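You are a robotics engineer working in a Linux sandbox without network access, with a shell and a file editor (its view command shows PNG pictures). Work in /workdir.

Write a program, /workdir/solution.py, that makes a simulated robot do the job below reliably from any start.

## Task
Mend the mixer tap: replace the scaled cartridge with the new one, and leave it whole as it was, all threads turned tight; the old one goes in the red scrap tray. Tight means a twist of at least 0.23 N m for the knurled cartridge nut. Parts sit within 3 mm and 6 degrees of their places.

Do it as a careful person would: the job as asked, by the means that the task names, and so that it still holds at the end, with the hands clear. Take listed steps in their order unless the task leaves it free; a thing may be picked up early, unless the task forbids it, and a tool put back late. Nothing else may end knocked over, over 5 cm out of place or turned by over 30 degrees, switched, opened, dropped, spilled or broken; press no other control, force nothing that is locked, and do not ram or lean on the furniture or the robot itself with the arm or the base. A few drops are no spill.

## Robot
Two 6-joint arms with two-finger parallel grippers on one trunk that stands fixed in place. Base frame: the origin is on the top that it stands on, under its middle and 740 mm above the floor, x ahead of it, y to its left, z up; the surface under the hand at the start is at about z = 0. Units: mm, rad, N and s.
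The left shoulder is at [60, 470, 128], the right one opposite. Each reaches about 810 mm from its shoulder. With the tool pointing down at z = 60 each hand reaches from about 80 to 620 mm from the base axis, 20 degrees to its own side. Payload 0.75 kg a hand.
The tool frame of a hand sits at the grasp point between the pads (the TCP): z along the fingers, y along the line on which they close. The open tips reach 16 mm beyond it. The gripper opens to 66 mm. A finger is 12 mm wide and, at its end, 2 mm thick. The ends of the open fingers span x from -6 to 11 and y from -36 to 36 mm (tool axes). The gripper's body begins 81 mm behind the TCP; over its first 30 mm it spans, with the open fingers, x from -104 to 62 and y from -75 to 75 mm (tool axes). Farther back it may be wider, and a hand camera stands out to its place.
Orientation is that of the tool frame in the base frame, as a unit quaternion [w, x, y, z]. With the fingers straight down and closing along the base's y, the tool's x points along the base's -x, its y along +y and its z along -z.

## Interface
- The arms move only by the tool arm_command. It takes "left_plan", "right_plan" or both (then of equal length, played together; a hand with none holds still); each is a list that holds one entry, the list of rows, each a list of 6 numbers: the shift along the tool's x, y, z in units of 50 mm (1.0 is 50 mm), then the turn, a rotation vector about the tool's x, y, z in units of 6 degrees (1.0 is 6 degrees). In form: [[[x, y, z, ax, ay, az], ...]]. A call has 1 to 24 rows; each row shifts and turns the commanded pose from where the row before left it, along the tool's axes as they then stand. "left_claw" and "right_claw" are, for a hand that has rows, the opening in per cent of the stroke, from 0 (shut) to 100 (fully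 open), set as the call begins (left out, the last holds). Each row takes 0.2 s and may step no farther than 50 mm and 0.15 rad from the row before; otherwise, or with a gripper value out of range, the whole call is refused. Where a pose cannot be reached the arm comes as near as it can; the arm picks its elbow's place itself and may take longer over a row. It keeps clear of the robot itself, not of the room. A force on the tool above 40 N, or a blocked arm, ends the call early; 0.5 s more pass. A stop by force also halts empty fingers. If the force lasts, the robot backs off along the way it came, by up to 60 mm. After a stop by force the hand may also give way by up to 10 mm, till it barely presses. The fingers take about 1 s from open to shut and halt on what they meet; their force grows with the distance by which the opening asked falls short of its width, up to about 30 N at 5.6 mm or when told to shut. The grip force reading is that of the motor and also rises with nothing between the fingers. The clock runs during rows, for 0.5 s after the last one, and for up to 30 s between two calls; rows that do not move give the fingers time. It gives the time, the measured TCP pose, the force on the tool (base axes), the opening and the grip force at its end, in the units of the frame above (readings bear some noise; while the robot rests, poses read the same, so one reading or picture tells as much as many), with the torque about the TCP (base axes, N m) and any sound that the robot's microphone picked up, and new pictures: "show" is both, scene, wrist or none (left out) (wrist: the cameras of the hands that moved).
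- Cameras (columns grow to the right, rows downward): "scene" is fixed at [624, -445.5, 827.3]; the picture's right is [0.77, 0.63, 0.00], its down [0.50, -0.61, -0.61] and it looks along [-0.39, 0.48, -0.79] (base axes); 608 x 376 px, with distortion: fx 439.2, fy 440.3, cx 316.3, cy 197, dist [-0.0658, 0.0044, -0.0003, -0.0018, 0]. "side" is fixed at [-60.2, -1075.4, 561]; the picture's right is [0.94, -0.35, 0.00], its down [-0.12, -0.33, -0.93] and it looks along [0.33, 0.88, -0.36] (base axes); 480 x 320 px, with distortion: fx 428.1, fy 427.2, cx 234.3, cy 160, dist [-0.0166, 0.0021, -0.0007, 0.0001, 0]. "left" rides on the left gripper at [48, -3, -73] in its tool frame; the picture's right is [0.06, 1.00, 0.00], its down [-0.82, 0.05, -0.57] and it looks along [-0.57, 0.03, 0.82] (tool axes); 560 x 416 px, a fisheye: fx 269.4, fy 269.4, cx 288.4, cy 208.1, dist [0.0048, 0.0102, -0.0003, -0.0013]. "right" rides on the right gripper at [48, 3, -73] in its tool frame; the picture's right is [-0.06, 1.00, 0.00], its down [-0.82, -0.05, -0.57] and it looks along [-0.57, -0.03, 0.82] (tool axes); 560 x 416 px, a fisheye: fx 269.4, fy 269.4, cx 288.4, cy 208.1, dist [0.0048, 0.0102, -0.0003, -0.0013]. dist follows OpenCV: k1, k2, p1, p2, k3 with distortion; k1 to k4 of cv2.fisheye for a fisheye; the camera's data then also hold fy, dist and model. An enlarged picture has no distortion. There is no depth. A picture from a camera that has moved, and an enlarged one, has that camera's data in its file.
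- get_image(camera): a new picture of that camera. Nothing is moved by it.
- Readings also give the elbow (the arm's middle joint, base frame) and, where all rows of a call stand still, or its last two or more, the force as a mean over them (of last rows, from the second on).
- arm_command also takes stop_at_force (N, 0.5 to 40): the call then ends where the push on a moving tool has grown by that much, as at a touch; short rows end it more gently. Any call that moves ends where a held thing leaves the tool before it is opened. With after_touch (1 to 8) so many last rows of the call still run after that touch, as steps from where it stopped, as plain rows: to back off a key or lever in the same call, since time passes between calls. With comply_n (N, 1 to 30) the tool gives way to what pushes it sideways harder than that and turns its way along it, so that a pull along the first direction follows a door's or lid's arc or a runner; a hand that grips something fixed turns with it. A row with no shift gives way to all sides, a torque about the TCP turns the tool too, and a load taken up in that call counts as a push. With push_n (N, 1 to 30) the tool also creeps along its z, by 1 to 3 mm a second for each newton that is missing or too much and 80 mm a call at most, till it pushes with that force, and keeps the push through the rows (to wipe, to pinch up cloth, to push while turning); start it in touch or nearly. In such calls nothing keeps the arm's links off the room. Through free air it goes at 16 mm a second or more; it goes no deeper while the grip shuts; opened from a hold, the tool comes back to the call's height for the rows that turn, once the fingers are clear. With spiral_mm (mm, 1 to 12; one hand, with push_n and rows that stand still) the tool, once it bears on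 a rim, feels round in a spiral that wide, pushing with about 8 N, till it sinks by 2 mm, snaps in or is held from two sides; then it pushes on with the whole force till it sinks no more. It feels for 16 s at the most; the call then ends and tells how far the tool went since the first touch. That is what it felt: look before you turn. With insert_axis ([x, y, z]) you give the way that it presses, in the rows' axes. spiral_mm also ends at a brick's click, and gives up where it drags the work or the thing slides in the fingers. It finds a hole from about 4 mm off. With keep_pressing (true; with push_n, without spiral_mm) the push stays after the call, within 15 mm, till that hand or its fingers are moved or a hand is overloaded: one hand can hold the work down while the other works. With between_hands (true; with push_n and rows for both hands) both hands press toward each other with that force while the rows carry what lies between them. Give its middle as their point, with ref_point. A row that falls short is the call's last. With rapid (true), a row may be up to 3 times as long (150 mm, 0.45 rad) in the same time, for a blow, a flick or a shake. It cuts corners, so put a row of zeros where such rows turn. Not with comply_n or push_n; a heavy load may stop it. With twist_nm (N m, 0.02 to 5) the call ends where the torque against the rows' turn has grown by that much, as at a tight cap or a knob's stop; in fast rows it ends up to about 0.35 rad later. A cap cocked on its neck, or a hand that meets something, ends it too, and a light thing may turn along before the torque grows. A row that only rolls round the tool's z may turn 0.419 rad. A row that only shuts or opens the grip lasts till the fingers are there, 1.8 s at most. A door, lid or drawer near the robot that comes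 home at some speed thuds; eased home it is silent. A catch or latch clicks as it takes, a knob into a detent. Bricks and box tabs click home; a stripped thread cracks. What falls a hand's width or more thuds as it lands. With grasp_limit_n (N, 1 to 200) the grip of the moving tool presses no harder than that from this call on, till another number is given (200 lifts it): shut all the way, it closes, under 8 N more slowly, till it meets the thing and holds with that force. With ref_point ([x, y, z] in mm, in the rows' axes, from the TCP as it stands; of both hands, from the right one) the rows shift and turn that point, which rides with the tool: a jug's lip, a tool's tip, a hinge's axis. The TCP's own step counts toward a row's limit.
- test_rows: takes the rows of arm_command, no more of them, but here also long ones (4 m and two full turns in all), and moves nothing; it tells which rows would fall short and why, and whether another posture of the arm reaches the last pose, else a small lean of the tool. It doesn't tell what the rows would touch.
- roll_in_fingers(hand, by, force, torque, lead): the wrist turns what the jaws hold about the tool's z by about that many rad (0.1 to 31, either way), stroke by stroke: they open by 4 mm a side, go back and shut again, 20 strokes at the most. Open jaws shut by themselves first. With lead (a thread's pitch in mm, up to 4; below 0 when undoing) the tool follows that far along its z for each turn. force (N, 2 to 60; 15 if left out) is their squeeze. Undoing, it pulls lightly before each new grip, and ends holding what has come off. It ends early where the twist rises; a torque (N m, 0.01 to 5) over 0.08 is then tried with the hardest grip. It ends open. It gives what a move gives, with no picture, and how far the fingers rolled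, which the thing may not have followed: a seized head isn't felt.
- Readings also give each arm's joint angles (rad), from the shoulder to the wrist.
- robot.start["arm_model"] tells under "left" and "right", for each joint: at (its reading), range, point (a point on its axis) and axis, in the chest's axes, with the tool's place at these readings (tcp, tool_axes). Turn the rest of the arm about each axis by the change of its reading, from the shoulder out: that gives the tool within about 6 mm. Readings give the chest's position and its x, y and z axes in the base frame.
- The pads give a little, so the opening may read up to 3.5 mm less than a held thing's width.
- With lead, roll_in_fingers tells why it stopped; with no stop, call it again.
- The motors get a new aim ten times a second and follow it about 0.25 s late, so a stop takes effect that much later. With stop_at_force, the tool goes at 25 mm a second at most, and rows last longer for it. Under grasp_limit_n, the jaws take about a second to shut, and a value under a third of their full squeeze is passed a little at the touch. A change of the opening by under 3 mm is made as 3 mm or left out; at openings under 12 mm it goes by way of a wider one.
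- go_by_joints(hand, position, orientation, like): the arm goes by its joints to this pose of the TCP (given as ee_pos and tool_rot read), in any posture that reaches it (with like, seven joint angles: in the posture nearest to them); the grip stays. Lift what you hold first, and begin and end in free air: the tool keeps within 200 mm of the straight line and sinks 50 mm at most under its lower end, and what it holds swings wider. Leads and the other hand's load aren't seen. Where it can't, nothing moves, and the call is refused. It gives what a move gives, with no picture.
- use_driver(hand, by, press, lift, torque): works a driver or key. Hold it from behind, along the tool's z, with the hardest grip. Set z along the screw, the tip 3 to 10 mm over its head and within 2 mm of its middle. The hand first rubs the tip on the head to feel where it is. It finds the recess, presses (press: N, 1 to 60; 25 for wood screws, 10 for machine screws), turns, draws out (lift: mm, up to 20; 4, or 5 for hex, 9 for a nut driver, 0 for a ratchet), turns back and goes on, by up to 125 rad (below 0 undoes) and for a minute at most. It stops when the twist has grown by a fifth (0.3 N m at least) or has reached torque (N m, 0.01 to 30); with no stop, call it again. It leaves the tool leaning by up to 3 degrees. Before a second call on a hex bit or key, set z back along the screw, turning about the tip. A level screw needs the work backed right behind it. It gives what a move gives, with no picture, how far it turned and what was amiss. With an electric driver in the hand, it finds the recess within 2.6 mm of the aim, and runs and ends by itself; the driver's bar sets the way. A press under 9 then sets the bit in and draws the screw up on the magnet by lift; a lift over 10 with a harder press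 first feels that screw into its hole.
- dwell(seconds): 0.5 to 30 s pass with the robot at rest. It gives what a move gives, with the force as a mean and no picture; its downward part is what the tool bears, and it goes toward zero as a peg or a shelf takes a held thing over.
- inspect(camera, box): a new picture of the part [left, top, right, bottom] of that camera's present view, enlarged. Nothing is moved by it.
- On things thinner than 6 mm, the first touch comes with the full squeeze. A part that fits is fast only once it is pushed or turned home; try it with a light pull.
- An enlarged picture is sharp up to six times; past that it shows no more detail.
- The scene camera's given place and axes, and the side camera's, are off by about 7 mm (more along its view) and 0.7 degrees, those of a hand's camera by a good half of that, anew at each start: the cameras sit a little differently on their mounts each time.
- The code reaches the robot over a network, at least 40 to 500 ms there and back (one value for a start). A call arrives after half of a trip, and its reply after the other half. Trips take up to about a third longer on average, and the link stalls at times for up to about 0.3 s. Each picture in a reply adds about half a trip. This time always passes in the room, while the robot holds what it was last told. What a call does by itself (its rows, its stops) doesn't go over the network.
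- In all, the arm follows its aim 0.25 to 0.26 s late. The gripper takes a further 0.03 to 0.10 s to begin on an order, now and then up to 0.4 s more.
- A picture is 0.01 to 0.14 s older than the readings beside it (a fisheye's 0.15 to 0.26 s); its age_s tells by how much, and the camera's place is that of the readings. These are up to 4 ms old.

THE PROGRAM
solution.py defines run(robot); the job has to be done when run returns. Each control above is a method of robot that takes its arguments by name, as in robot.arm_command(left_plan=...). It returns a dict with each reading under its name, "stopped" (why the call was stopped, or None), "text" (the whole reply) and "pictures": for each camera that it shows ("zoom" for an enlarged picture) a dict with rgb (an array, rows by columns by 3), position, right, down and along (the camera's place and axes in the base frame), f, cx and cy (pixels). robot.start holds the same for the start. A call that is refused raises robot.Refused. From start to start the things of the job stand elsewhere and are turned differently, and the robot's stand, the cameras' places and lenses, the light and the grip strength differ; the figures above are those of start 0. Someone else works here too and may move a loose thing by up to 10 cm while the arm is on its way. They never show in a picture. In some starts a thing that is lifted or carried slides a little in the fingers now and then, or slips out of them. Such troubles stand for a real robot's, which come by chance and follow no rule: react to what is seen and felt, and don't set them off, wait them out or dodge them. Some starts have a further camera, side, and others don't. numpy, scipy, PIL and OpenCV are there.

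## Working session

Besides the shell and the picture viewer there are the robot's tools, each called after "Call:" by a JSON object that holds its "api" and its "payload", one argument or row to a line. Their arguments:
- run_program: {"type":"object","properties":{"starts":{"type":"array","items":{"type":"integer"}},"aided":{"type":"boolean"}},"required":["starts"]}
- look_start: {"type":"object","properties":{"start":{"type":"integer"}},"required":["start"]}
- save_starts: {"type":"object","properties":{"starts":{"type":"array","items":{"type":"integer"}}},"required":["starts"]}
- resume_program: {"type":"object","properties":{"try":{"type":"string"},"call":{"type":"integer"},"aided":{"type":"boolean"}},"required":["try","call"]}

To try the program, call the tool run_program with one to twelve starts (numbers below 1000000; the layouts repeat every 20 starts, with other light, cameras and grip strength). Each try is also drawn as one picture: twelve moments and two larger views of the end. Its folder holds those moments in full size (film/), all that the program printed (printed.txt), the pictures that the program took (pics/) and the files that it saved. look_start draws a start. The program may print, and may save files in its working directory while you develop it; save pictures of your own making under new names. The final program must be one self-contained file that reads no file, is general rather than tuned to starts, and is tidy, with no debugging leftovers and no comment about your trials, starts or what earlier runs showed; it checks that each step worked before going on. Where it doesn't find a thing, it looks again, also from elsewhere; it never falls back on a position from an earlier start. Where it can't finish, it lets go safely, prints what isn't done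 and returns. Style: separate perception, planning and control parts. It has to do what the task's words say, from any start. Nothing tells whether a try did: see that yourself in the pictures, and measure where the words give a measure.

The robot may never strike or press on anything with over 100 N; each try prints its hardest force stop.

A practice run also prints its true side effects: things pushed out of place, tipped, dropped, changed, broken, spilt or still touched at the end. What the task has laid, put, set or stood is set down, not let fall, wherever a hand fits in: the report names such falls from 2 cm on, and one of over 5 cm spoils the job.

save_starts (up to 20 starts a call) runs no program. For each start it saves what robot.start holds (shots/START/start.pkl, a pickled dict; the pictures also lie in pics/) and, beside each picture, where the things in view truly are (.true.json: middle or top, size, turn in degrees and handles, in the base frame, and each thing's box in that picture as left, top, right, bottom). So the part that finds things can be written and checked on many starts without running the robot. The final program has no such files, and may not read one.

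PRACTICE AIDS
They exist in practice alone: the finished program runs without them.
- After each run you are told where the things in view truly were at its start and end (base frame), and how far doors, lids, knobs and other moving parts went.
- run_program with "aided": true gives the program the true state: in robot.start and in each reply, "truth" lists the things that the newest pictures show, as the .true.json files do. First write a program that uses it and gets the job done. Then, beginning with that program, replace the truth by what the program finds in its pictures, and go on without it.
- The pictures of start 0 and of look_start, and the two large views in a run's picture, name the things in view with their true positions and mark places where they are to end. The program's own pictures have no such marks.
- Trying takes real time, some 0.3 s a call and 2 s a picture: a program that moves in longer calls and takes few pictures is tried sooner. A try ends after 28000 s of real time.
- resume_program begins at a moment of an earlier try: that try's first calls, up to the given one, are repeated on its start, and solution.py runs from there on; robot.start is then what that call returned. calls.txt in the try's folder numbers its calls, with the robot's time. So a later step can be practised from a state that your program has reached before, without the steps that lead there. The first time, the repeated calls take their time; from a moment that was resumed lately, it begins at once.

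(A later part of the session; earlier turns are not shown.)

```bash
cd /workdir/src; cat b_shapes.py b_scene.py
```

```text
# ----------------------------------------------------------------------------------------------------------------------
# Perception: the things of the job, and finding them
# ----------------------------------------------------------------------------------------------------------------------

BOARD_TOP, TRAY_FLOOR = 9.0, 4.0
BOARD = Shape(boxes=[(79, 91, -156, -144, 9, 22)],
              edges=[(rectangle(-147, 127, -327, 327, 8, 6), wood_outside)])
TAP = Shape(cylinders=[(27, 44, 47.8), (24, 44, 106.3), (16, 106, 116.9)],
            boxes=[(-55, 55, -75, 75, 9, 17), (-40, 40, -56, 56, 17, 44), (-114, 0, -15, 15, 62, 100),
                   (40, 58, -22, 22, 17, 38)],
            edges=[(rectangle(-40, 40, -56, 56, 44, 2), warm_inside), (ring(27, 47.8), any_step),
                   (ring(24, 106.3), any_step), (ring(16, 116.9), any_step), (ring(13.9, 116.9), any_step)],
            walls=[(24, 55, 105, any_step)], tint=warm_inside)
TRAY = Shape(boxes=[(-42, 42, -55, 55, 0, 22)],
             edges=[(line(a + (22,), b + (22,), 3), red_inside) for a, b in
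                    (((-42, -44), (-42, 44)), ((-31, 55), (31, 55)), ((42, 44), (42, -44)), ((31, -55), (-31, -55)))],
             tint=red_inside)
NUT = Shape(cylinders=[(20, 0, 26)],
            edges=[(ring(19.95, 26), any_step), (ring(10.5, 26), any_step)],
            walls=[(20.4, 2, 24, any_step)], tint=gold_inside)
COVER = Shape(cylinders=[(24, 0, 27), (22.8, 0, 31.3), (10.5, 0, 33.5)],
              edges=[(ring(22.8, 31.3), any_step), (ring(10.5, 33.6, 1), any_step)], walls=[(24, 2, 27, any_step)])
LEVER = Shape(cylinders=[(20, 1, 20), (18, 1, 22)], boxes=[(-78, -10, -9, 9, 13, 20), (-78, -10, -6.5, 6.5, 13, 22)],
              edges=[(ring(20, 20), any_step), (ring(18, 22), any_step),
                     (ring(2, 22.3, 0.6, -12, 3), red_inside), (ring(2, 22.3, 0.6, -12, -3), blue_inside),
                     (line((-75, 6.5, 22), (-22, 6.5, 22)), any_step), (line((-22, -6.5, 22), (-75, -6.5, 22)), any_step)],
              walls=[(20, 2, 19, any_step)])


def cartridge(body, tint):
    corners = [(x, y) for x in (-3.9, 3.9) for y in (-3.9, 3.9)]
    return Shape(cylinders=[(12.5, 1, 29.8), (9.3, 29, 36.8)], boxes=[(-4, 4, -4, 4, 36, 57.2)],
                 edges=[(ring(12.5, 1, 1), body), (ring(12.5, 29.8, 1), any_step), (ring(9.3, 36.8, 1), any_step),
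                        (rectangle(-4, 4, -4, 4, 57.2, 0.8), any_step),
                        (np.concatenate([line(corner + (40,), corner + (56,), 1) for corner in corners]), any_step)],
                 walls=[(12.5, 2, 29, body)], tint=tint)


NEW_CARTRIDGE, OLD_CARTRIDGE = cartridge(blue_inside, blue_inside), cartridge(any_step, warm_inside)

# The hand cameras' nominal places, and the outline of one finger from the middle of its inner face, in the tool's frame.
MOUNTS = {"left": frame(turn([-0.49, -0.4611, 1.4593]), [47.6, -2.9, -72.6]),
          "right": frame(turn([-0.4687, -0.4981, 1.575]), [47.6, 2.9, -72.6])}
FINGER = np.array([(9.44, -0.06, 16.59), (-1.54, -0.09, 16.63), (-25.49, 6.65, -49.78), (-27, 7, -62), (11, 60, -70),
                   (29, 60, -55), (21, 27, -40), (18.38, 24.64, -34.38), (8.83, 2.42, 15.03)])


def finger_outlines(opening):
    outline = FINGER + [0, opening / 2, 0]
    return outline, outline * [1, -1, 1]


def find_mount(view, side, opening):
    """Where the camera truly sits on its hand, from the fingers in its picture."""
    edges = []
    for outline, order in zip(finger_outlines(opening), (-1, 1)):
        for a, b, low, high, pitch in ((0, 1, 0.15, 0.85, 1), (1, 2, 0.05, 0.9, 2.5), (7, 8, 0.2, 0.96, 1.8)):
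            ends = [outline[a] + share * (outline[b] - outline[a]) for share in (low, high)]
            edges.append(line(*ends[::order], pitch))
    fingers = Thing("fingers", Shape(edges=[(np.concatenate(edges), dark_inside)]))
    camera = Thing("camera", Shape(), MOUNTS[side])
    search(camera, view, fingers, [], camera, grid(steps(12, 1), steps(11, 1), steps(12, 2)), 0.011)
    found = fit(camera, [view], [fingers], [], {camera: np.repeat([4, 0.004], 3)}, [0.022, 0.011, 0.011])
    return camera.pose if found[fingers][0] > 0.5 else MOUNTS[side]


def find_board(view):
    """The board's pose in the base frame, or None if the picture does not show it."""
    camera, board, tries = Thing("camera", Shape(), view.pose), Thing("board", BOARD), []
    for yaw in steps(0.8, 0.2):
        board.pose = upright([300, 0, 0], yaw)
        changes = grid(steps(180, 10), steps(200, 10), about_z=steps(0.08, 0.04))
        tries.append((search(camera, view, board, [], board, changes, 0.009, 60), board.pose))
    board.pose = max(tries, key=lambda entry: entry[0])[1]
    found = fit(camera, [view], [board], [], {board: np.array([10, 10, 5, 0, 0, 0.04])}, [0.02, 0.01, 0.006])
    board.pose[2, 3] = 0
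    return board.pose if found[board][1] > 40 else None


ROUND, FOUND = 360, 0.5
AROUND, SQUARE = np.arange(12) * np.pi / 6, np.arange(4) * np.pi / 2


class Part(Thing):
    """A loose part of the tap.

    seat, entry and clear are the heights of its foot where it sits on the tap, where its close fit begins and where it
    is free of the tap. The pads hold it at the height hold over its foot, where it is width wide, from one of the
    headings. It may be mounted in any of the turns.
    """

    def __init__(self, name, shape, seat, entry, clear, hold, width, sides, headings, turns):
        super().__init__(name, shape, sides=sides)
        self.seat, self.entry, self.clear, self.hold, self.width = seat, entry, clear, hold, width
        self.headings, self.turns, self.rest = headings, turns, seat
        self.radius, self.height = shape.cylinders[0][0], max(solid[-1] for solid in [*shape.cylinders, *shape.boxes])
        points = grid(steps(84, 12), steps(24, 12), 17)[:, :3]
        self.footprint = points[shape.distance(points) < 5] * [1, 1, 0]
        self.lying = [frame(turn([0, np.pi / 2, 0]), [-self.height / 2, 0, self.radius])]
        self.inverted = [frame(turn([np.pi, 0, 0]), self.height * UP)] if self.height < 2 * self.radius else []

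    @property
    def stands(self):
        return tilt_of(self.placed) < 0.7

    def sits(self):
        """Tells whether the part, as measured on the tap, is in its place. A short edge tells less surely of a turn."""
        turned = 0 if self.sides == ROUND else abs(wrapped(yaw_of(self.pose), 2 * np.pi / self.sides)) / np.sqrt(self.sides)
        off = self.pose[:3, 3] - self.rest * UP
        return np.hypot(*off[:2]) < 2.5 and abs(off[2]) < 2.5 and max(turned, tilt_of(self.pose)) < np.radians(4.5)


class Scene:
    """What is known of the things on the board. A thing is found when the share FOUND of its edges is met."""

    def __init__(self):
        self.board, self.tap, self.tray = Thing("board", BOARD), Thing("tap", TAP), Thing("scrap tray", TRAY, sides=2)
        along_handle = np.r_[steps(0.5, 0.25), steps(0.5, 0.25) + np.pi]
        self.lever = Part("lever", LEVER, 145, 159, 159, 13.5, 39, 1, along_handle, [0])
        self.cover = Part("cover", COVER, 107, 134, 159, 21, 47, ROUND, AROUND, [0])
        self.nut = Part("nut", NUT, 108, 120, 159, 15.5, 39.4, ROUND, AROUND, AROUND)
        self.old = Part("old cartridge", OLD_CARTRIDGE, 101, 117, 117, 50, 7, 4, SQUARE, SQUARE)
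        self.new = Part("new cartridge", NEW_CARTRIDGE, 101, 117, 117, 50, 7, 4, SQUARE, SQUARE)
        self.nut.rest = 113
        self.lever.lying = [self.lever.lying[0] @ upright((0, 0, 0), roll) for roll in (-1.72, 1.72)]
        self.things = [self.board, self.tap, self.lever, self.cover, self.nut, self.old]
        for part in self.things[2:]:
            part.parent, part.pose = self.tap, upright(part.seat * UP)

    @property
    def landmarks(self):
        return [self.board, self.tap] + [thing for thing in self.things if thing.parent is self.tap]

    def in_tray(self, point):
        return self.tray in self.things and (np.abs(carry(inverse(self.tray.pose), point)[:2]) < (42, 55)).all()

    def floor(self, point):
        on_board = -150 < point[0] < 130 and abs(point[1]) < 330
        return BOARD_TOP * on_board + TRAY_FLOOR * self.in_tray(point)

    def forget(self, thing):
        """Strikes a thing that is no longer where it was from the list of known things."""
        thing.attach(None)
        self.things = [other for other in self.things if other is not thing]

    def locate(self, camera, views, doubt=3.0):
        """Corrects the pose of the camera's hand, which is off by about doubt mm, by the edges of board and tap."""
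        spreads = {camera.parent: np.repeat([doubt, doubt / 200], 3)}
        if views[0].fisheye:
            fit(camera, views[:1], [self.board], self.things, spreads, np.geomspace(0.012 * min(doubt, 5), 0.008, 4))
            spreads[self.tap] = np.array([2, 2, 0, 0, 0, 0.03])
        return fit(camera, views, self.landmarks, self.things, spreads, [0.025, 0.014, 0.008, 0.004])

    def locate_anew(self, camera, view):
        """The same for a hand whose pose is only roughly known."""
        turns = grid(about_x=steps(0.2, 0.02), about_y=steps(0.2, 0.02), about_z=steps(0.15, 0.03))
        search(camera, view, self.board, self.things, camera.parent, turns, 0.022)
        self.locate(camera, [view], 15)
        return self.locate(camera, [view])

    def follow_tap(self, camera, view):
        """Looks for a tap that has been shifted, first near by and then farther off."""
        before, mm = self.tap.pose, 1 / np.linalg.norm(self.tap.pose[:3, 3] + 60 * UP - camera.placed[:3, 3])
        for span, swing in ((20, 0.3), (110, 0.7)):
            self.sweep(camera, view, self.tap, [nudged(before, change) for change in grid(about_z=steps(swing, 0.1))], span, mm)
            if self.measure(camera, [view], self.tap, [2, 2, 0, 0, 0, 0.05]) >= FOUND + 0.1:
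                return
            self.tap.pose = before

    def sweep(self, camera, view, thing, poses, span, mm):
        """Gives the thing that one of the poses, shifted by up to span, at which its edges stand out most."""
        tries, pitch = [], max(2, span / 36)
        for thing.pose in poses:
            shifts = grid(steps(span, pitch), steps(span, pitch))
            tries.append((search(camera, view, thing, self.things, thing, shifts, 0.75 * pitch * mm), thing.pose))
        thing.pose = max(tries, key=lambda entry: entry[0])[1]

    def measure(self, camera, views, thing, spread):
        """Fits the thing to the pictures, within about this spread, if it is there; gives the share of its edges met."""
        spins = thing.sides == ROUND and abs(thing.pose[2, 2]) > 0.8
        hand, spread = camera.parent, np.multiply(spread, [1, 1, 1, 1, 1, not spins])
        before, mm = (hand.pose, thing.pose), 1 / np.linalg.norm(thing.placed[:3, 3] - camera.placed[:3, 3])
        search(camera, views[-1], thing, self.things, thing, grid(*(steps(2.5 * s, 1) for s in spread[:3])), 0.8 * mm, 140)
        search(camera, views[-1], thing, self.things, thing, grid(about_z=steps(2.5 * spread[5], 0.03)), 0.5 * mm, 400)
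        targets = list(dict.fromkeys([thing] + self.landmarks))
        spreads = {hand: np.repeat([1, 0.004], 3), thing: spread}
        share, count = fit(camera, views, targets, self.things, spreads, np.array([2.5, 1.5, 1, 0.6, 0.5]) * mm)[thing]
        share *= min(1, count / 40)
        if share < FOUND:
            hand.pose, thing.pose = before
        return share

    def best_of(self, camera, views, thing, poses, spread):
        """Measures the thing starting from each of the poses and keeps the best result; tells whether it was found."""
        hand, tries = camera.parent, [(FOUND, camera.parent.pose, thing.pose)]
        for thing.pose in poses:
            hand.pose = tries[0][1]
            tries.append((self.measure(camera, views, thing, spread), hand.pose, thing.pose))
        share, hand.pose, thing.pose = max(tries, key=lambda entry: entry[0])
        return share > FOUND

    def likely_places(self, camera, view, thing):
        """The places on and round the board where the picture shows something like the thing, the likeliest first."""
        xs, ys = steps(240, 3), steps(420, 3)
        points = grid(xs, ys, 25)[:, :3]
        pixels, eye = view.project(carry(inverse(camera.placed), points)), camera.placed[:3, 3]
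        free = view.shows(pixels) & (np.linalg.norm(points - eye, axis=1) < 480)
        for other in self.things:
            if other is not self.tray:
                inward = inverse(other.placed)
                free &= ~other.shape.hides(carry(inward, points), carry(inward, eye), 5)
        ground = eye + (points - eye) * (eye[2] - BOARD_TOP) / (eye[2] - 25)
        beyond = np.maximum(np.abs(ground[:, 0] + 10) - 140, np.abs(ground[:, 1]) - 330)
        regions = [(beyond < -8, 1.0), ((beyond > 8) & (ground[:, 0] < 140), 0.3)]
        if self.tray in self.things:
            off_tray = (np.abs(carry(inverse(self.tray.pose), points)[:, :2]) - (42, 55)).max(1)
            regions = [(region & (off_tray > 12), weight) for region, weight in regions] + [(off_tray < -4, 0.5)]
        colours, oddness = view.sample(pixels).reshape(len(xs), len(ys), 3), 0
        for region, weight in regions:
            mask = np.float32(region & free).reshape(len(xs), len(ys), 1)
            usual = cv2.blur(colours * mask, (45, 45)) / (cv2.blur(mask, (45, 45))[..., None] + 1e-6)
            oddness = oddness + weight * mask[..., 0] * thing.shape.tint(colours, usual).clip(0)
        oddness, places = cv2.GaussianBlur(oddness, (0, 0), 3).ravel(), []
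        while len(places) < 3 and oddness.max() > 4:
            places.append(points[oddness.argmax()])
            oddness[np.linalg.norm(points - places[-1], axis=1) < 50] = 0
        return places

    def recognise(self, camera, view, thing, place):
        """Tells whether the thing is near the place, and if so takes note of how it stands or lies."""
        before, mm = thing.pose, 1 / np.linalg.norm(place - camera.placed[:3, 3])
        foot, poses = np.r_[place[:2], self.floor(place)], []
        self.things = self.things + [thing]
        stances = [np.eye(4)] + (thing.lying + thing.inverted if isinstance(thing, Part) else [])
        for stance in stances:
            yaws = steps(np.pi / (thing.sides if abs(stance[2, 2]) > 0.8 else 1), 0.2)
            self.sweep(camera, view, thing, [upright(foot, yaw) @ stance for yaw in yaws], 70 if thing.sides <= 2 else 36, mm)
            poses.append(thing.pose)
        if self.best_of(camera, [view], thing, poses, [2, 2, 0, 0, 0, 0.15]):
            return True
        self.forget(thing)
        thing.pose = before
        return False
```

```bash
cd /workdir/src; cat c_chain.py d_arm.py
```

```text
# ----------------------------------------------------------------------------------------------------------------------
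# Planning
# ----------------------------------------------------------------------------------------------------------------------

class Chain:
    """The kinematics of one arm. offsets and rest stand for what the arm's readings are known to be off by.

    spin is 1 if the last joint's angle grows counterclockwise, as seen from behind the tool, and -1 otherwise.
    """

    MARGIN = np.array([0.1, 0.1, 0.35, 0.1, 0.1, 0.1])

    def __init__(self, start, side, base):
        model = start["arm_model"][side]
        self.moving = [i for i, axis in enumerate(model["axis"]) if np.linalg.norm(axis) > 0.5]
        chest = base @ frame(np.transpose(start["chest axes"]), start["chest position"])
        self.zero = np.array(model["at"])[self.moving]
        self.low, self.high = np.array(model["range"])[self.moving].T + [self.MARGIN, -self.MARGIN]
        self.points = carry(chest, model["point"])[self.moving]
        self.axes = unit(model["axis"])[self.moving] @ chest[:3, :3].T
        self.tool = chest @ frame(Rotation.from_matrix(np.transpose(model["tool_axes"])).as_matrix(), model["tcp"])
        self.spin = -np.sign(self.axes[5] @ self.tool[:3, 2])
        self.offsets, self.rest = np.zeros(6), np.zeros(6)

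    def forward(self, joints):
        """The tool's pose and its Jacobian."""
        rotation, shift, axes, points = np.eye(3), np.zeros(3), [], []
        for axis, point, angle in zip(self.axes, self.points, joints + self.offsets - self.zero):
            axes.append(rotation @ axis)
            points.append(rotation @ point + shift)
            rotation = rotation @ turn(axis * angle)
            shift = points[-1] - rotation @ point
        pose = nudged(frame(rotation, shift) @ self.tool, self.rest)
        return pose, np.vstack([np.cross(axes, pose[:3, 3] - points).T, np.transpose(axes)])

    def solve(self, goal, joints=None):
        """The joint angles that come closest to the goal, and by how much they miss it."""
        scale, joints = np.repeat([1.0, 200.0], 3), (self.zero if joints is None else joints).copy()
        pose = self.forward(joints)[0]
        bearings = [np.arctan2(*(end[:2, 3] - self.points[0, :2])[::-1]) for end in (goal, pose)]
        swing = wrapped(bearings[0] - bearings[1])
        joints[0] += swing * np.sign(self.axes[0, 2])
        joints[5] = wrapped(joints[5] + self.spin * (yaw_of(goal @ inverse(pose)) - swing))
        for _ in range(20):
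            pose, jacobian = self.forward(joints)
            miss, jacobian = gap(goal, pose) * scale, jacobian * scale[:, None]
            step = np.linalg.solve(jacobian.T @ jacobian + 25 * np.eye(6), jacobian.T @ miss)
            joints, last = np.clip(joints + step / max(1, np.abs(step).max() / 0.4), self.low, self.high), joints
            if np.abs(joints - last).max() < 2e-4:
                break
        return joints, np.linalg.norm(miss)

    def strain(self, poses):
        """A cost for taking these poses one after the other: a stretched arm is less exact."""
        joints, cost = None, 0.0
        for pose in poses:
            joints, miss = self.solve(pose, joints)
            cost += 20 * miss + 30 * max(0, 0.85 - joints[2]) + 40 * max(0, abs(joints[5]) - 2.6) + 0.2 * abs(joints[5])
        return cost


PADS = np.array([3.0, 0.0, 9.0])
LEANS, ALL_LEANS = np.radians([0, 7, 14, 21, 28]), np.radians(np.arange(-177, 180, 6))
HOVER, ROOM = 55.0, 15.0
GRIPPER = np.concatenate([grid(np.linspace(-104, 62, 9), np.linspace(-75, 75, 8), -81)[:, :3],
                          grid(steps(22, 22) + 50, steps(22, 22), -62)[:, :3],
                          grid(steps(45, 45), steps(45, 45), [-130, -175, -220])[:, :3]])


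def hand_points(opening):
    """Points on the outside of a hand, in its tool frame."""
    fingers = [(x, side * (opening / 2 + y), z) for side in (-1, 1)
               for z, xs, ys in ((16, (-2, 10), (0, 3)), (-8, (-11, 14), (3, 14)), (-34, (-20, 19), (5, 25)),
                                 (-55, (-27, 29), (7, 30, 50))) for x in xs for y in ys]
    return np.concatenate([GRIPPER, fingers])


def opening_for(part):
    return min(66.0, part.width + 25)


def grip_on(part, heading, lean, pads=PADS):
    """The tool's pose in the part's frame."""
    return pointing_down(part.hold * UP, heading, lean) @ frame(position=-pads)


def resting(part):
    """The part's pose, without a slight tilt, which is more likely a fault of measuring."""
    return upright(part.placed[:3, 3], yaw_of(part.placed)) if tilt_of(part.placed) < 0.12 else part.placed


def lift_from(part, holder, scene):
    """How far the part is raised from the holder, and how far over it a hand begins its approach."""
    return max(40.0, part.clear + 12 - part.seat) if holder is scene.tap else HOVER


def clearance(points, things):
    return min((thing.shape.distance(carry(inverse(thing.placed), points)).min() for thing in things), default=np.inf)


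def stance_cost(scene, hand, part, holder, pose, grip):
    """A cost for having the hand at this grip with the part at the pose."""
    tool = pose @ grip
    body = carry(tool, GRIPPER)
    if tool[2, 2] > -0.5 or body[:, 2].min() < BOARD_TOP + 6:
        return np.inf
    others = [thing for thing in scene.things if thing not in (part, holder) and thing.parent is not scene.tap or
              thing.parent is scene.tap and holder is not scene.tap and thing is not part]
    crowding = max(0.0, ROOM - clearance(carry(tool, hand_points(opening_for(part))), others))
    lowness = max(0.0, BOARD_TOP + 20 - body[:, 2].min())
    toward_leaflet = max(0.0, (body[:, 0] - 130 - 0.4 * body[:, 2]).max())
    return 3 * crowding + lowness + toward_leaflet + hand.chain.strain([tool, raised(tool, lift_from(part, holder, scene))])


def plan_place(scene, hand, part, grip, places):
    """The cheapest of the places, each a holder and a pose in its frame, for this grip; with its cost."""
    costs = [stance_cost(scene, hand, part, holder, holder.placed @ pose, grip) for holder, pose in places]
    return min(costs), places[int(np.argmin(costs))]


def plan_grip(scene, hands, part, places):
    """The hand and the grip with which the part is best taken from where it is to one of the places, if there is one."""
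    pose, options = resting(part), []
    headings = part.headings if abs(pose[2, 2]) > 0.7 else (0, np.pi)
    for hand, lean, heading in itertools.product(hands, LEANS if part.stands else ALL_LEANS, headings):
        grip = grip_on(part, heading, lean)
        cost = 12 * (np.pi - tilt_of(pose @ grip)) + hand.parked + stance_cost(scene, hand, part, part.parent, pose, grip)
        options.append((cost, hand, grip))
    best = (150.0, None)
    for cost, hand, grip in sorted(options, key=lambda option: option[0]):
        if cost < best[0]:
            best = min(best, (cost + plan_place(scene, hand, part, grip, places)[0], (hand, grip)), key=lambda b: b[0])
    return best[1]


def plan_spots(scene, hands, part, stances, room=65):
    """Free places on the board for the part in these stances, one for each hand that has a good one within easy reach."""
    others, options = [thing for thing in scene.things if thing is not part], []
    spots = grid(steps(100, 20), steps(300, 20), BOARD_TOP)[:, :3]
    costs = 0.02 * np.abs(spots[:, 1]) + (90 + room - np.linalg.norm(spots[:, :2] - scene.tap.pose[:2, 3], axis=1)).clip(0)
    for i, spot in enumerate(spots):
        points = part.footprint + spot
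        beyond = np.maximum(np.abs(points[:, 0] + 15) - 110, np.abs(points[:, 1]) - 305).max()
        costs[i] += 2 * max(0, beyond) + 0.02 * max(0, room - clearance(points + 17 * UP, others)) ** 2
    for hand in hands:
        reach = np.linalg.norm(spots[:, :2] - hand.chain.points[0, :2], axis=1)
        total = costs + 0.3 * (np.abs(reach - 370) - 110).clip(0)
        options.append((total.min(), spots[total.argmin()]))
    best = min(cost for cost, _ in options)
    return [(scene.board, upright(spot) @ stance) for cost, spot in options if cost < best + 20 for stance in stances]


def turned(stances, yaws=AROUND):
    return [upright((0, 0, 0), yaw) @ stance for stance in stances for yaw in yaws]


def plan_path(scene, hand, goal):
    """Joint angles, a short step apart, that take the hand to the goal over the things in its way."""
    start, (end, miss) = hand.joints, hand.chain.solve(goal)
    if miss > 8:
        raise Trouble(f"the {hand.name} cannot reach its goal")
    points, others = hand.outline(), [thing for thing in scene.things if thing is not hand.load]

    def room(path):
        return clearance(np.concatenate([carry(hand.chain.forward(joints)[0], points) for joints in path]), others)

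    needed, options = min(ROOM, room([start]) - 1, room([end]) - 1), []
    for height in (0, max(hand.pose[2, 3], goal[2, 3]), 160, 190, 215, 240):
        lifted = [hand.chain.solve(raised(pose, max(0, height - pose[2, 3])), joints)[0]
                  for pose, joints in ((hand.pose, start), (goal, end))]
        corners, path = [start, *lifted, end], []
        for a, b in zip(corners, corners[1:]):
            length = np.abs(b - a) @ [450, 450, 350, 180, 180, 0]
            count = int(np.ceil(max(length / 25, np.abs(b - a).sum() / 0.11) - 0.05))
            path += list(np.linspace(a, b, count + 1)[1:])
        options.append((room(path + [end]), path))
        if options[-1][0] >= needed:
            return path
    best, path = max(options, key=lambda option: option[0])
    if best < min(needed, 4):
        raise Trouble(f"the {hand.name} has no free way to its goal")
    return path


# ----------------------------------------------------------------------------------------------------------------------
# Control: the hands
# ----------------------------------------------------------------------------------------------------------------------

class Hand(Thing):
    """One arm with its gripper and camera. Its pose is the true one: the readings, corrected by what the camera saw."""

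    PLAY = np.array([1.2, 11.0, 3.0, 2.0, 2.5, 1.2]) * 1e-3
    STIFFNESS = np.array([100, 240, 170, 50, 150, 12]) * 1e3

    def __init__(self, robot, side, base):
        super().__init__(side + " hand", Shape())
        self.robot, self.side, self.base = robot, side, base
        self.nominal, self.chain = Chain(robot.start, side, base), Chain(robot.start, side, base)
        self.camera = Thing("camera", Shape(), MOUNTS[side], self)
        self.lens = View(robot.start["pictures"][side])
        self.normal, self.evidence = np.diag(np.r_[np.full(6, 0.03), np.full(3, 15)] ** -2), np.zeros(9)
        self.slack, self.load, self.parked, self.heard = np.zeros(6), None, False, ""
        self.read(robot.start)

    def call(self, control, **arguments):
        try:
            return getattr(self.robot, control)(**arguments)
        except self.robot.Refused as refusal:
            raise Trouble(f"a call was refused: {refusal}")

    def read(self, reply):
        w, x, y, z = reply[self.side + "_tool_rot"]
        tool = self.base @ frame(Rotation.from_quat([x, y, z, w]).as_matrix(), reply[self.side + "_ee_pos"])
        joints = np.array(reply[self.side + "_joint angles"])[self.chain.moving]
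        pose, jacobian = self.nominal.forward(joints)
        self.joints = joints + np.linalg.solve(jacobian, gap(tool, pose))
        self.pose = self.chain.forward(self.joints)[0]
        self.opening, self.wrist = reply[self.side + "_opening"], self.chain.spin * self.joints[5]
        self.push, self.twist = reply[self.side + "_contact_force"][2], reply[self.side + "_wrist_torque"][2]
        self.heard += str(reply.get("heard") or "")

    def learn(self, fully):
        """Takes the present pose, as a picture gave it, for the truth. A full view also tells of the joints' offsets."""
        if fully:
            pose, jacobian = self.nominal.forward(self.joints)
            weights = np.repeat([1.0, 250.0], 3)
            slope = np.c_[jacobian, np.eye(6, 3)] * weights[:, None]
            self.normal += slope.T @ slope
            self.evidence += slope.T @ (gap(self.pose, pose) * weights)
            self.chain.offsets = np.linalg.solve(self.normal, self.evidence)[:6]
        self.chain.rest = np.zeros(6)
        self.chain.rest = gap(self.pose, self.chain.forward(self.joints)[0])

    def bearing(self, thing):
        """The heading from the shoulder to the thing."""
        return np.arctan2(*(thing.placed[:3, 3] - self.chain.points[0])[1::-1])

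    def outline(self):
        """Points on the outside of the hand and round what it holds."""
        points = hand_points(self.opening)
        if self.load:
            corners = [self.load.footprint + height * UP for height in (0, self.load.height)]
            points = np.concatenate([points, carry(self.load.pose, np.concatenate(corners))])
        return points

    def view(self, picture):
        view = View(picture)
        for outline in finger_outlines(self.opening):
            view.cover(carry(inverse(self.camera.pose), loop(outline, 3)[:, 0]), 0.012)
        return view

    def settle(self):
        """Pictures are older than the readings, so the arm has to stand for a moment before one is taken."""
        self.read(self.call("dwell", seconds=0.6))

    def wide_view(self):
        return self.view(self.call("get_image", camera=self.side)["pictures"][self.side])

    def close_view(self, point, radius):
        seen_at = carry(inverse(self.camera.placed), point)
        half = min(130, self.lens.focal[0] * radius / np.linalg.norm(seen_at))
        middle = np.clip(self.lens.project(seen_at), half, self.lens.size - half)
        box = [int(value) for value in np.r_[middle - half, middle + half]]
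        return self.view(self.call("inspect", camera=self.side, box=box)["pictures"]["zoom"])

    def run(self, rows, opening=None, **options):
        """Runs rows given in mm and rad; gives the reason if the call was stopped."""
        rows = (np.array(rows) / np.repeat([50, np.radians(6)], 3)).tolist()
        if opening is not None:
            options[self.side + "_claw"] = float(100 * opening / 66)
        reply = self.call("arm_command", **{self.side + "_plan": [rows]}, **options)
        self.read(reply)
        if reply["stopped"] or "push_n" in options:
            self.slack[:] = 0
        if self.load and self.opening < self.load.width - 4:
            raise Trouble(f"the {self.load.name} slipped out of the fingers")
        return reply["stopped"]

    def set_fingers(self, opening):
        self.run(np.zeros((2, 6)), opening)

    def roll(self, angle, pace, **options):
        """Turns the last joint alone, counterclockwise as seen from above; gives the reason if it was stopped."""
        count = int(np.ceil(abs(angle) / pace))
        rows = grid(about_z=np.full(count, -angle / max(count, 1)))
        for first in range(0, count, 24):
            stopped = self.run(rows[first:first + 24], **options)
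            if stopped:
                return stopped

    def _slack_after(self, travel, slack):
        """Friction leaves each joint behind its aim, by the slack, on the side from which it came."""
        ahead = np.sign(travel) * np.maximum(self.PLAY, np.sign(travel) * slack)
        return np.where(np.abs(travel) > 3e-4, ahead, slack)

    def _aim_at(self, aims, opening=None):
        poses = [self.nominal.forward(aim)[0] for aim in [self.joints + self.slack, *aims]]
        moves = [inverse(before) @ after for before, after in zip(poses, poses[1:])]
        return self.run([np.r_[move[:3, 3], turn_of(move[:3, :3])] for move in moves], opening)

    def bear(self, force):
        """Sets the joints' aims off from where they stand, so that the hand bears straight up with this force."""
        torques = force * self.chain.forward(self.joints)[1][2]
        aim, last = self.joints + torques / self.STIFFNESS + np.tanh(torques / 500) * self.PLAY, self.joints + self.slack
        stopped = self._aim_at(np.linspace(last, aim, 3 + int(np.abs(aim - last).sum() / 0.04))[1:])
        if not stopped:
            self.slack = aim - self.joints
        return stopped

    def tug(self, by):
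        """One brisk pull straight up; the inertia of what the load is stuck on keeps that in its place."""
        jacobian = self.chain.forward(self.joints)[1]
        give = jacobian @ (jacobian[2] / self.STIFFNESS)
        self.run([(by / give[2] * give.reshape(2, 3) @ self.pose[:3, :3]).ravel()], rapid=True)
        self.slack[:] = 0

    def follow(self, path, opening=None):
        """Moves through these joint angles, taking up the slack of each joint that turns back; tells if it was stopped."""
        for first in range(0, len(path), 24):
            start = joints = self.joints
            slack, aims = self.slack, []
            for goal in path[first:first + 24]:
                slack, joints = self._slack_after(goal - joints, slack), goal
                aims.append(joints + slack)
            stopped = self._aim_at(aims, opening)
            if stopped:
                return stopped
            moved = np.abs(self.joints - start) > 1.5e-3
            self.slack = np.where(moved, np.sign(slack) * self.PLAY, slack + joints - self.joints).clip(-2 * self.PLAY, 2 * self.PLAY)

    def trim(self, change, point):
        """The joints' travel for a small change at the point. A joint that has to turn back lands less surely."""
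        tolerance = np.array([0.3, 0.3, 1.5, 0.015, 0.015, 0.015])
        jacobian = self.chain.forward(self.joints)[1]
        jacobian[:3] += np.cross(jacobian[3:].T, point - self.pose[:3, 3]).T
        slope, wanted, options = jacobian / tolerance[:, None], change / tolerance, []
        for used in itertools.product((0, 1), repeat=6):
            part = slope * used
            travel = np.linalg.solve(part.T @ part + 100 * np.eye(6), part.T @ wanted)
            doubt = 0.12 * self.PLAY * used + 0.25 * np.abs(self._slack_after(travel, self.slack) - self.slack)
            options.append((np.sum((part @ travel - wanted) ** 2) + np.sum((slope * doubt) ** 2), tuple(travel)))
        return np.array(min(options)[1])

    def shift(self, change):
        travel = self.trim(change, (self.load or self).placed[:3, 3])
        count = 2 + int(np.abs(travel).sum() / 0.08)
        return self.follow(list(self.joints + np.linspace(0, 1, count + 1)[1:, None] * travel))

    def creep(self, goal, pace, tolerance=np.inf, force=13.0):
        """Brings the hand, or what it holds, up or down to the goal, keeping it in line; tells whether it got there.

        It gives up, and eases off, when the hand stays behind its aim against this force.
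        """
        thing, owed, spare = self.load or self, 0.0, 3
        way = np.sign(goal[2, 3] - thing.placed[2, 3])
        while owed < 2 or (-way * self.push < force and owed < 2.5 * force):
            change, height = gap(goal, thing.placed), thing.placed[2, 3]
            if change[2] * way < 1:
                spare -= 1
                if np.hypot(*change[:2]) < tolerance or spare < 0:
                    return True
            change[2] = way * np.clip(change[2] * way, 0, pace)
            if self.shift(change):
                return False
            gained = (thing.placed[2, 3] - height) * way
            if gained > 0.6 * abs(change[2]) and -way * self.push < 10:
                owed = 0.0
            else:
                owed = max(0.0, owed + max(abs(change[2]), 1) - max(gained, 0))
        self.run(np.tile(np.r_[-way * owed / 4 * self.pose[2, :3], 0, 0, 0], (4, 1)))
        self.slack[:] = 0
        return False

    def press(self, force, **options):
        """Pushes straight down with this force."""
        return self.run(np.zeros((8, 6)), push_n=force, insert_axis=(-self.pose[2, :3]).tolist(), **options)
```

```bash
cd /workdir/src; cat e_job.py
```

```text
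# ----------------------------------------------------------------------------------------------------------------------
# Control: the job
# ----------------------------------------------------------------------------------------------------------------------

STANDING = [3, 3, 0, 0, 0, 0.1]
MOUNTED = [1, 1, 2, 0.02, 0.02, 0.05]
THREADED = [0.3, 0.3, 1.5, 0, 0, 0]
HELD = [1.5, 0.5, 1.5, 0.01, 0.04, 0.02]
THREAD, STROKE, TIGHT = 19.0, 5.4, 0.40


class Job:
    """wound is the angle by which the nut is turned onto its thread, which is THREAD long."""

    def __init__(self, robot):
        self.robot, self.scene, self.hands = robot, Scene(), []
        self.wound, self.tugs = THREAD, 0

    # Looking

    def survey(self):
        """Finds the board, how the cameras sit on the hands, and where the hands truly are."""
        pictures, scene = self.robot.start["pictures"], self.scene
        boards = (find_board(View(pictures[name])) for name in ("scene", "side", "left", "right") if name in pictures)
        board = next((board for board in boards if board is not None), None)
        if board is None:
            raise Fatal("no camera shows the work board")
        self.hands = [Hand(self.robot, side, inverse(board)) for side in ("left", "right")]
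        for hand in self.hands:
            hand.camera.pose = find_mount(hand.lens, hand.side, hand.opening)
            scene.locate_anew(hand.camera, hand.view(pictures[hand.side]))
            hand.learn(True)

    def look(self, hand, focus=None, wide=True):
        """Takes pictures, an enlarged one if there is a thing to focus on, and corrects the hand's pose by them."""
        hand.settle()
        scene, views = self.scene, [hand.wide_view()] if wide else []
        if focus:
            views.append(hand.close_view(carry(focus.placed, 20 * UP), 100 if focus is scene.tray else 70))
        found = scene.locate(hand.camera, views, 3 if wide else 1.5)
        if wide and found[scene.board][0] < 0.6:
            found = scene.locate_anew(hand.camera, views[0])
        share, count = found[scene.tap]
        if wide and share < 0.45 and count > 100 * share:
            scene.follow_tap(hand.camera, views[0])
        hand.learn(wide and found[scene.board][1] > 60)
        return views

    def sees(self, hand, thing, spread, wide=False):
        """Measures the thing anew; tells whether it is about where it was thought to be."""
        share = self.scene.measure(hand.camera, self.look(hand, thing, wide), thing, spread)
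        hand.learn(False)
        return share >= FOUND or not wide and self.sees(hand, thing, spread, True)

    def check_load(self, hand, wide=False):
        """Measures how the load sits in the fingers, also if it has slid or swung in them."""
        part = hand.load
        if not self.sees(hand, part, HELD if part.sides != 4 else HELD[:5] + [0], wide):
            swings = [frame(turn([0, angle, 0]), PADS) @ frame(position=-PADS) @ part.pose for angle in steps(0.5, 0.125)]
            if not self.scene.best_of(hand.camera, self.look(hand, part), part, swings, [4, 0.5, 4, 0.01, 0.06, 0]):
                raise Trouble(f"the {part.name} has shifted in the fingers")
            hand.learn(False)

    def seek(self, hand, thing):
        view = self.look(hand)[0]
        return any(self.scene.recognise(hand.camera, hand.close_view(place, 75 if thing.sides > 2 else 120), thing, place)
                   for place in self.scene.likely_places(hand.camera, view, thing))

    def seek_on_tap(self, hand, part):
        """Tells whether the part lies on the tap, straight or askew."""
        scene, before = self.scene, part.pose
        self.travel(hand, pointing_down(carry(scene.tap.pose, 215 * UP), hand.bearing(scene.tap), 0.35))
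        part.attach(scene.tap)
        part.pose = upright((part.seat + part.entry) / 2 * UP, yaw_of(part.pose))
        scene.things.append(part)
        poses = [nudged(part.pose, tilt) for tilt in grid(about_x=steps(0.2, 0.2), about_y=steps(0.2, 0.2))]
        if scene.best_of(hand.camera, self.look(hand, part), part, poses, [2, 2, 6, 0.08, 0.08, 0.2]):
            return True
        scene.forget(part)
        part.pose = before
        return False

    def find(self, thing):
        """Searches for a thing whose place is not known, first from where the hands are and then from elsewhere."""
        scene = self.scene
        if thing in scene.things:
            return
        hands = sorted(self.hands, key=lambda hand: hand.parked)
        near_tap = thing.pose[2, 3] > 60 and np.hypot(*gap(thing.pose, scene.tap.pose)[:2]) < 30
        if near_tap and self.seek_on_tap(hands[0], thing):
            return
        if any(self.seek(hand, thing) for hand in hands if not hand.parked):
            return
        for x, y, heading in ((-70, 130, 0), (-70, 260, 0), (0, 130, np.pi), (0, 260, np.pi)):
            for hand in hands:
                side = np.sign(hand.chain.points[0, 1])
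                self.travel(hand, pointing_down([x, side * y, 200], heading - 0.6 * side))
                if self.seek(hand, thing):
                    return
        raise Fatal(f"the {thing.name} is nowhere to be seen")

    # Moving

    def nearer_hand(self):
        return min(self.hands, key=lambda hand: np.linalg.norm((hand.chain.points[0] - self.scene.tap.pose[:3, 3])[:2]))

    def park(self, hand):
        if not hand.parked:
            shoulder = hand.chain.points[0]
            goal = pointing_down([shoulder[0] + 220, shoulder[1] - 50 * np.sign(shoulder[1]), 240])
            hand.follow(plan_path(self.scene, hand, goal))
            hand.parked = True

    def travel(self, hand, goal, opening=None):
        for other in self.hands:
            if other is not hand:
                self.park(other)
        hand.parked = False
        stopped = hand.follow(plan_path(self.scene, hand, goal), opening)
        if stopped:
            raise Trouble(f"the {hand.name} was stopped on its way: {stopped}")

    def back_off(self, hand):
        """Raises the hand till its fingers, and what they hold, are clear of what stands around."""
        others, rise = [thing for thing in self.scene.things if thing is not hand.load], max(0, 80 - hand.pose[2, 3])
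        while rise < 120 and clearance(carry(raised(hand.pose, rise), hand.outline()), others) < 20:
            rise += 5
        if rise:
            hand.creep(raised((hand.load or hand).placed, rise), 12)

    # Handling parts

    def approach(self, hand, part, grip):
        """Brings the open fingers round the part."""
        planned, spread = resting(part) @ grip, MOUNTED if part.parent is self.scene.tap else STANDING
        self.travel(hand, raised(planned, lift_from(part, part.parent, self.scene)), opening_for(part))
        for wide, height, pace, tolerance in ((True, 18, 20, 3), (False, 0, 6, 1.0)):
            if not self.sees(hand, part, spread, wide):
                self.scene.forget(part)
                raise Trouble(f"the {part.name} is not where it was")
            goal = resting(part) @ grip
            if np.abs(gap(goal, planned) / np.repeat([12, 0.4], 3)).max() > 1:
                raise Trouble(f"the {part.name} has moved")
            if not hand.creep(raised(goal, height), pace, tolerance):
                raise Trouble(f"the fingers were held up on their way round the {part.name}")

    def pick(self, part, places):
        """Takes the part with a grip that suits one of the places, and lifts it clear; gives the hand."""
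        scene, plan = self.scene, plan_grip(self.scene, self.hands, part, places)
        if plan is None:
            scene.forget(part)
            raise Trouble(f"no hand can take the {part.name} from where it is")
        hand, grip = plan
        self.approach(hand, part, grip)
        hand.set_fingers(0)
        if abs(hand.opening - part.width) > 2:
            raise Trouble(f"the fingers did not close squarely on the {part.name}")
        holder, start = part.parent, part.placed
        part.attach(hand)
        hand.load = part
        for each in self.hands:
            each.heard = ""
        if part.sides == 4:  # the pads turn a square stem square to themselves
            part.pose = frame(grip[:3, :3].T, carry(part.pose, part.hold * UP) * [1, 0, 1] - part.hold * grip[2, :3])
        if holder is scene.tap and not self.loosen(hand, start):
            hand.creep(start, 6)
            self.let_go(hand, holder)
            raise Trouble(f"the {part.name} does not come free")
        if not hand.creep(raised(start, lift_from(part, holder, scene)), 10 if holder is scene.tap else 30):
            raise Trouble(f"the {part.name} was held up as it was lifted")
        return hand

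    def loosen(self, hand, start):
        """Starts the load off the tap; tells whether it comes. A lever that is snapped on needs a tug."""
        if hand.load is not self.scene.lever:
            return hand.creep(raised(start, 6), 4)
        hand.bear(6)
        if hand.load.placed[2, 3] > start[2, 3] + 4:
            return True
        self.tugs += 1
        hand.tug(min(25 + 25 * self.tugs, 120))
        return "pop" in hand.heard or hand.push > -16

    def let_go(self, hand, holder):
        part, hand.load = hand.load, None
        part.attach(holder if holder is self.scene.tap else None)
        hand.set_fingers(opening_for(part))

    def bring_over(self, hand, places):
        """Carries the load to above the best of the places; gives that place."""
        scene, part = self.scene, hand.load
        holder, pose = plan_place(scene, hand, part, inverse(part.pose), places)[1]
        self.travel(hand, raised(holder.placed @ pose, lift_from(part, holder, scene)) @ inverse(part.pose))
        return holder, pose

    def set_down(self, hand, holder, pose):
        """Lowers the load to its place, lets it go and takes the hand away."""
        lift = lift_from(hand.load, holder, self.scene)
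        if holder is self.scene.tap:
            self.insert(hand, pose)
        else:
            hand.creep(raised(holder.placed @ pose, 14), 25)
            hand.creep(raised(holder.placed @ pose, -0.5), 6)
        self.let_go(hand, holder)
        hand.creep(raised(hand.pose, 18), 9)
        hand.creep(raised(hand.pose, lift - 18), 40)

    def insert(self, hand, pose):
        """Lowers the held part onto the tap, feeling for the way in if it meets a rim."""
        part, tap = hand.load, self.scene.tap

        def goal(height):
            return tap.placed @ raised(pose, height - part.seat)

        for again in (False, True):
            hand.creep(goal(part.entry + 10), 8)
            self.check_load(hand, again)
            hand.creep(goal(part.entry + 3), 3, 0.6)
            if not hand.creep(goal(part.rest + 0.5), 3) and part.placed[2, 3] > part.rest + 2.5:
                hand.press(6, spiral_mm=3)
            if part.placed[2, 3] < part.rest + 3.5:
                return
        raise Trouble(f"the {part.name} does not go into its place")

    def move(self, part, places):
        """Takes the part to the best of the places, each a holder and a pose in its frame, and sees that it is there."""
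        scene, hand = self.scene, self.pick(part, places)
        holder, pose = self.bring_over(hand, places)
        if holder is scene.tray and not self.sees(hand, holder, STANDING, wide=True):
            scene.forget(holder)
            self.find(holder)
            holder, pose = self.bring_over(hand, places)
            self.sees(hand, holder, STANDING, wide=True)
        self.check_load(hand, wide=holder is not scene.tray)
        self.set_down(hand, holder, pose)
        if not self.sees(hand, part, MOUNTED if holder is scene.tap else STANDING):
            scene.forget(part)
            raise Trouble(f"the {part.name} is not where it was put")

    def stand_up(self, part):
        """Sets a part that has fallen over upright again, by way of its side if that cannot be done in one go."""
        self.find(part)
        for _ in range(3):
            if part.stands:
                return
            upright_spots, lying_spots = (plan_spots(self.scene, self.hands, part, turned(stances), 110)
                                          for stances in ([np.eye(4)], part.lying))
            self.move(part, upright_spots if plan_grip(self.scene, self.hands, part, upright_spots) else lying_spots)
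        if not part.stands:
            raise Trouble(f"the {part.name} still lies on its side")

    # Turning the nut

    def over_nut(self):
        """Brings the nearer hand over the nut, with its fingers straight down."""
        scene, hand = self.scene, self.nearer_hand()
        self.travel(hand, pointing_down(carry(scene.tap.pose, 200 * UP), hand.bearing(scene.tap), 0.2), 66)
        self.sees(hand, scene.nut, THREADED, wide=True)
        self.travel(hand, pointing_down(carry(scene.tap.pose, 160 * UP), hand.bearing(scene.tap)))
        return hand

    def grip_nut(self, hand, wrist, offset):
        """Grips the nut anew with the last joint at this angle, the nut's axis offset mm from that of the joint."""
        nut = self.scene.nut
        if hand.opening < 50:
            hand.set_fingers(54)
        hand.roll(wrist - hand.wrist, 0.4)
        nut.pose = upright(np.interp(self.wound, [0, THREAD], [nut.rest, nut.seat]) * UP)
        if not self.sees(hand, nut, THREADED, wide=True):
            raise Trouble("the nut is not to be seen on the tap")
        heading = yaw_of(hand.pose @ inverse(pointing_down((0, 0, 0))))
        hand.creep(upright(nut.placed[:3, 3]) @ grip_on(nut, heading, 0, np.array([offset, 0, PADS[2]])), 6, 0.6)
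        hand.set_fingers(0)
        if abs(hand.opening - nut.width) > 2:
            raise Trouble("the fingers did not close on the nut")

    def turn_nut(self, hand, angle, pace, **options):
        before = hand.wrist
        stopped = hand.roll(angle, pace, **options)
        self.wound -= hand.wrist - before
        return stopped

    def leave_nut(self, hand):
        hand.set_fingers(66)
        hand.roll(-hand.wrist, 0.4)
        hand.creep(raised(hand.pose, 25), 15)

    def unscrew(self):
        hand = self.over_nut()
        if self.wound > THREAD - 0.3:
            self.grip_nut(hand, -0.2, PADS[0])
            self.turn_nut(hand, 0.4, 0.05)
        for _ in range(max(1, int(np.ceil((self.wound + 2) / STROKE)))):
            self.grip_nut(hand, -STROKE / 2, 0.5)
            self.turn_nut(hand, STROKE, 0.25)
        self.leave_nut(hand)
        self.scene.nut.pose = upright(self.scene.nut.rest * UP)

    def run_down(self, hand):
        """Turns the nut on till it meets resistance, slowly near the end of its thread."""
        for _ in range(6):
            self.grip_nut(hand, STROKE / 2, 0.5)
            brisk = np.clip(THREAD - 1.3 - self.wound, 0, STROKE)
            if self.turn_nut(hand, -brisk, 0.12, twist_nm=0.15) or self.turn_nut(hand, brisk - STROKE, 0.03, twist_nm=0.12):
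                return
        raise Trouble("the nut does not take on its thread")

    # The steps

    def take_off(self, part):
        scene = self.scene
        self.find(part)
        if part.parent is scene.tap:
            if part is scene.nut:
                self.unscrew()
            self.move(part, plan_spots(scene, self.hands, part, turned([np.eye(4)], part.turns)))

    def scrap(self):
        scene = self.scene
        self.find(scene.tray)
        self.find(scene.old)
        if not scene.in_tray(carry(scene.old.placed, 20 * UP)):
            stances = turned([np.eye(4)] if scene.old.stands else scene.old.lying)
            self.move(scene.old, [(scene.tray, raised(stance, TRAY_FLOOR)) for stance in stances])

    def put_on(self, part):
        self.stand_up(part)
        self.move(part, [(self.scene.tap, upright(part.seat * UP, yaw)) for yaw in part.turns])
        if not part.sits():
            raise Trouble(f"the {part.name} does not sit in its place")
        part.pose = upright(part.rest * UP, yaw_of(part.pose))
        if part is self.scene.nut:
            self.wound = 0.0

    def tighten(self):
        """Tightens the nut till the wrist reads TIGHT, which leaves room for the friction in that reading."""
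        nut, twists = self.scene.nut, [0.0]
        if nut.parent is not self.scene.tap:
            self.put_on(nut)
        hand = self.over_nut()
        self.run_down(hand)
        self.grip_nut(hand, 0.3, PADS[0])
        while len(twists) < 24 and np.mean(twists[-2:]) < TIGHT - 0.02 * sum(twist > 0.3 for twist in twists):
            self.turn_nut(hand, -0.025, 0.025)
            twists.append(hand.twist)
        self.leave_nut(hand)
        if max(twists) < 0.3:
            raise Trouble("the nut is not tight yet")
        if not self.sees(hand, nut, THREADED) or nut.pose[2, 3] > nut.seat + 2:
            self.take_off(nut)
            raise Trouble("the nut had jammed above its seat")
        nut.pose = upright(nut.seat * UP)

    def press_home(self):
        """Presses on the lever's hub with the fingertips till it snaps onto the stem."""
        scene, lever, hand = self.scene, self.scene.lever, self.nearer_hand()

        def over_hub(height, lean):
            hub, tips = carry(scene.tap.pose, (lever.seat + lever.height + height) * UP), [9 if lean else 4, 0, 16.5]
            return pointing_down(hub, hand.bearing(scene.tap), lean) @ frame(position=np.negative(tips))

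        def snapped():
            return any("snap" in each.heard for each in self.hands)

        if lever.parent is not scene.tap or not lever.sits():
            self.put_on(lever)
        if snapped():
            return
        lean = min(np.radians([0, 4, 8]), key=lambda lean: hand.chain.strain([over_hub(8, lean)]) + 60 * lean)
        self.travel(hand, over_hub(25, 2 * lean), 66)
        self.sees(hand, lever, MOUNTED, wide=True)
        hand.set_fingers(14)
        hand.creep(over_hub(3, lean), 8, 1.0)
        for force in range(6, 30, 2):
            if hand.bear(-force) or snapped():
                break
        hand.bear(0)
        hand.creep(over_hub(25, 2 * lean), 15)
        hand.set_fingers(66)
        if not self.sees(hand, lever, MOUNTED):
            scene.forget(lever)
        if not snapped():
            raise Trouble("the lever has not snapped home")

    # The course of the job

    def recover(self):
        """Brings the hands into free air, and sets down on the board what they still hold."""
        for hand in self.hands:
            if hand.load and hand.opening < hand.load.width - 4:
                self.scene.forget(hand.load)
                hand.load = None
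            if not hand.parked:
                if not hand.load:
                    hand.set_fingers(min(66, hand.opening + 25))
                self.back_off(hand)
        for hand in self.hands:
            if hand.load:
                part = hand.load
                stances = turned([np.eye(4)] + part.lying * (not part.stands))
                self.set_down(hand, *self.bring_over(hand, plan_spots(self.scene, [hand], part, stances)))
                self.scene.forget(part)

    def attempt(self, step, *arguments):
        for again in range(6):
            try:
                if again:
                    self.recover()
                return step(*arguments)
            except Trouble as trouble:
                print("Trouble:", trouble)
        raise Fatal("too many tries")

    def withdraw(self):
        self.recover()
        for hand in self.hands:
            self.park(hand)

    def run(self):
        scene = self.scene
        plan = [("finding the tap", self.survey),
                ("finding the scrap tray", self.find, scene.tray),
                ("finding the new cartridge", self.find, scene.new),
                ("taking the lever off", self.take_off, scene.lever),
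                ("taking the cover off", self.take_off, scene.cover),
                ("taking the nut off", self.take_off, scene.nut),
                ("scrapping the old cartridge", self.scrap),
                ("fitting the new cartridge", self.put_on, scene.new),
                ("putting the nut on", self.put_on, scene.nut),
                ("tightening the nut", self.tighten),
                ("putting the cover on", self.put_on, scene.cover),
                ("putting the lever on", self.put_on, scene.lever),
                ("pressing the lever home", self.press_home)]
        try:
            while plan:
                self.attempt(*plan[0][1:])
                plan.pop(0)
            print("The tap is mended.")
        except Fatal as reason:
            print(f"Giving up: {reason}. Not done:", ", ".join(step[0] for step in plan))
        try:
            self.attempt(self.withdraw)
        except Fatal:
            print("The hands could not be withdrawn.")


def run(robot):
    Job(robot).run()
```

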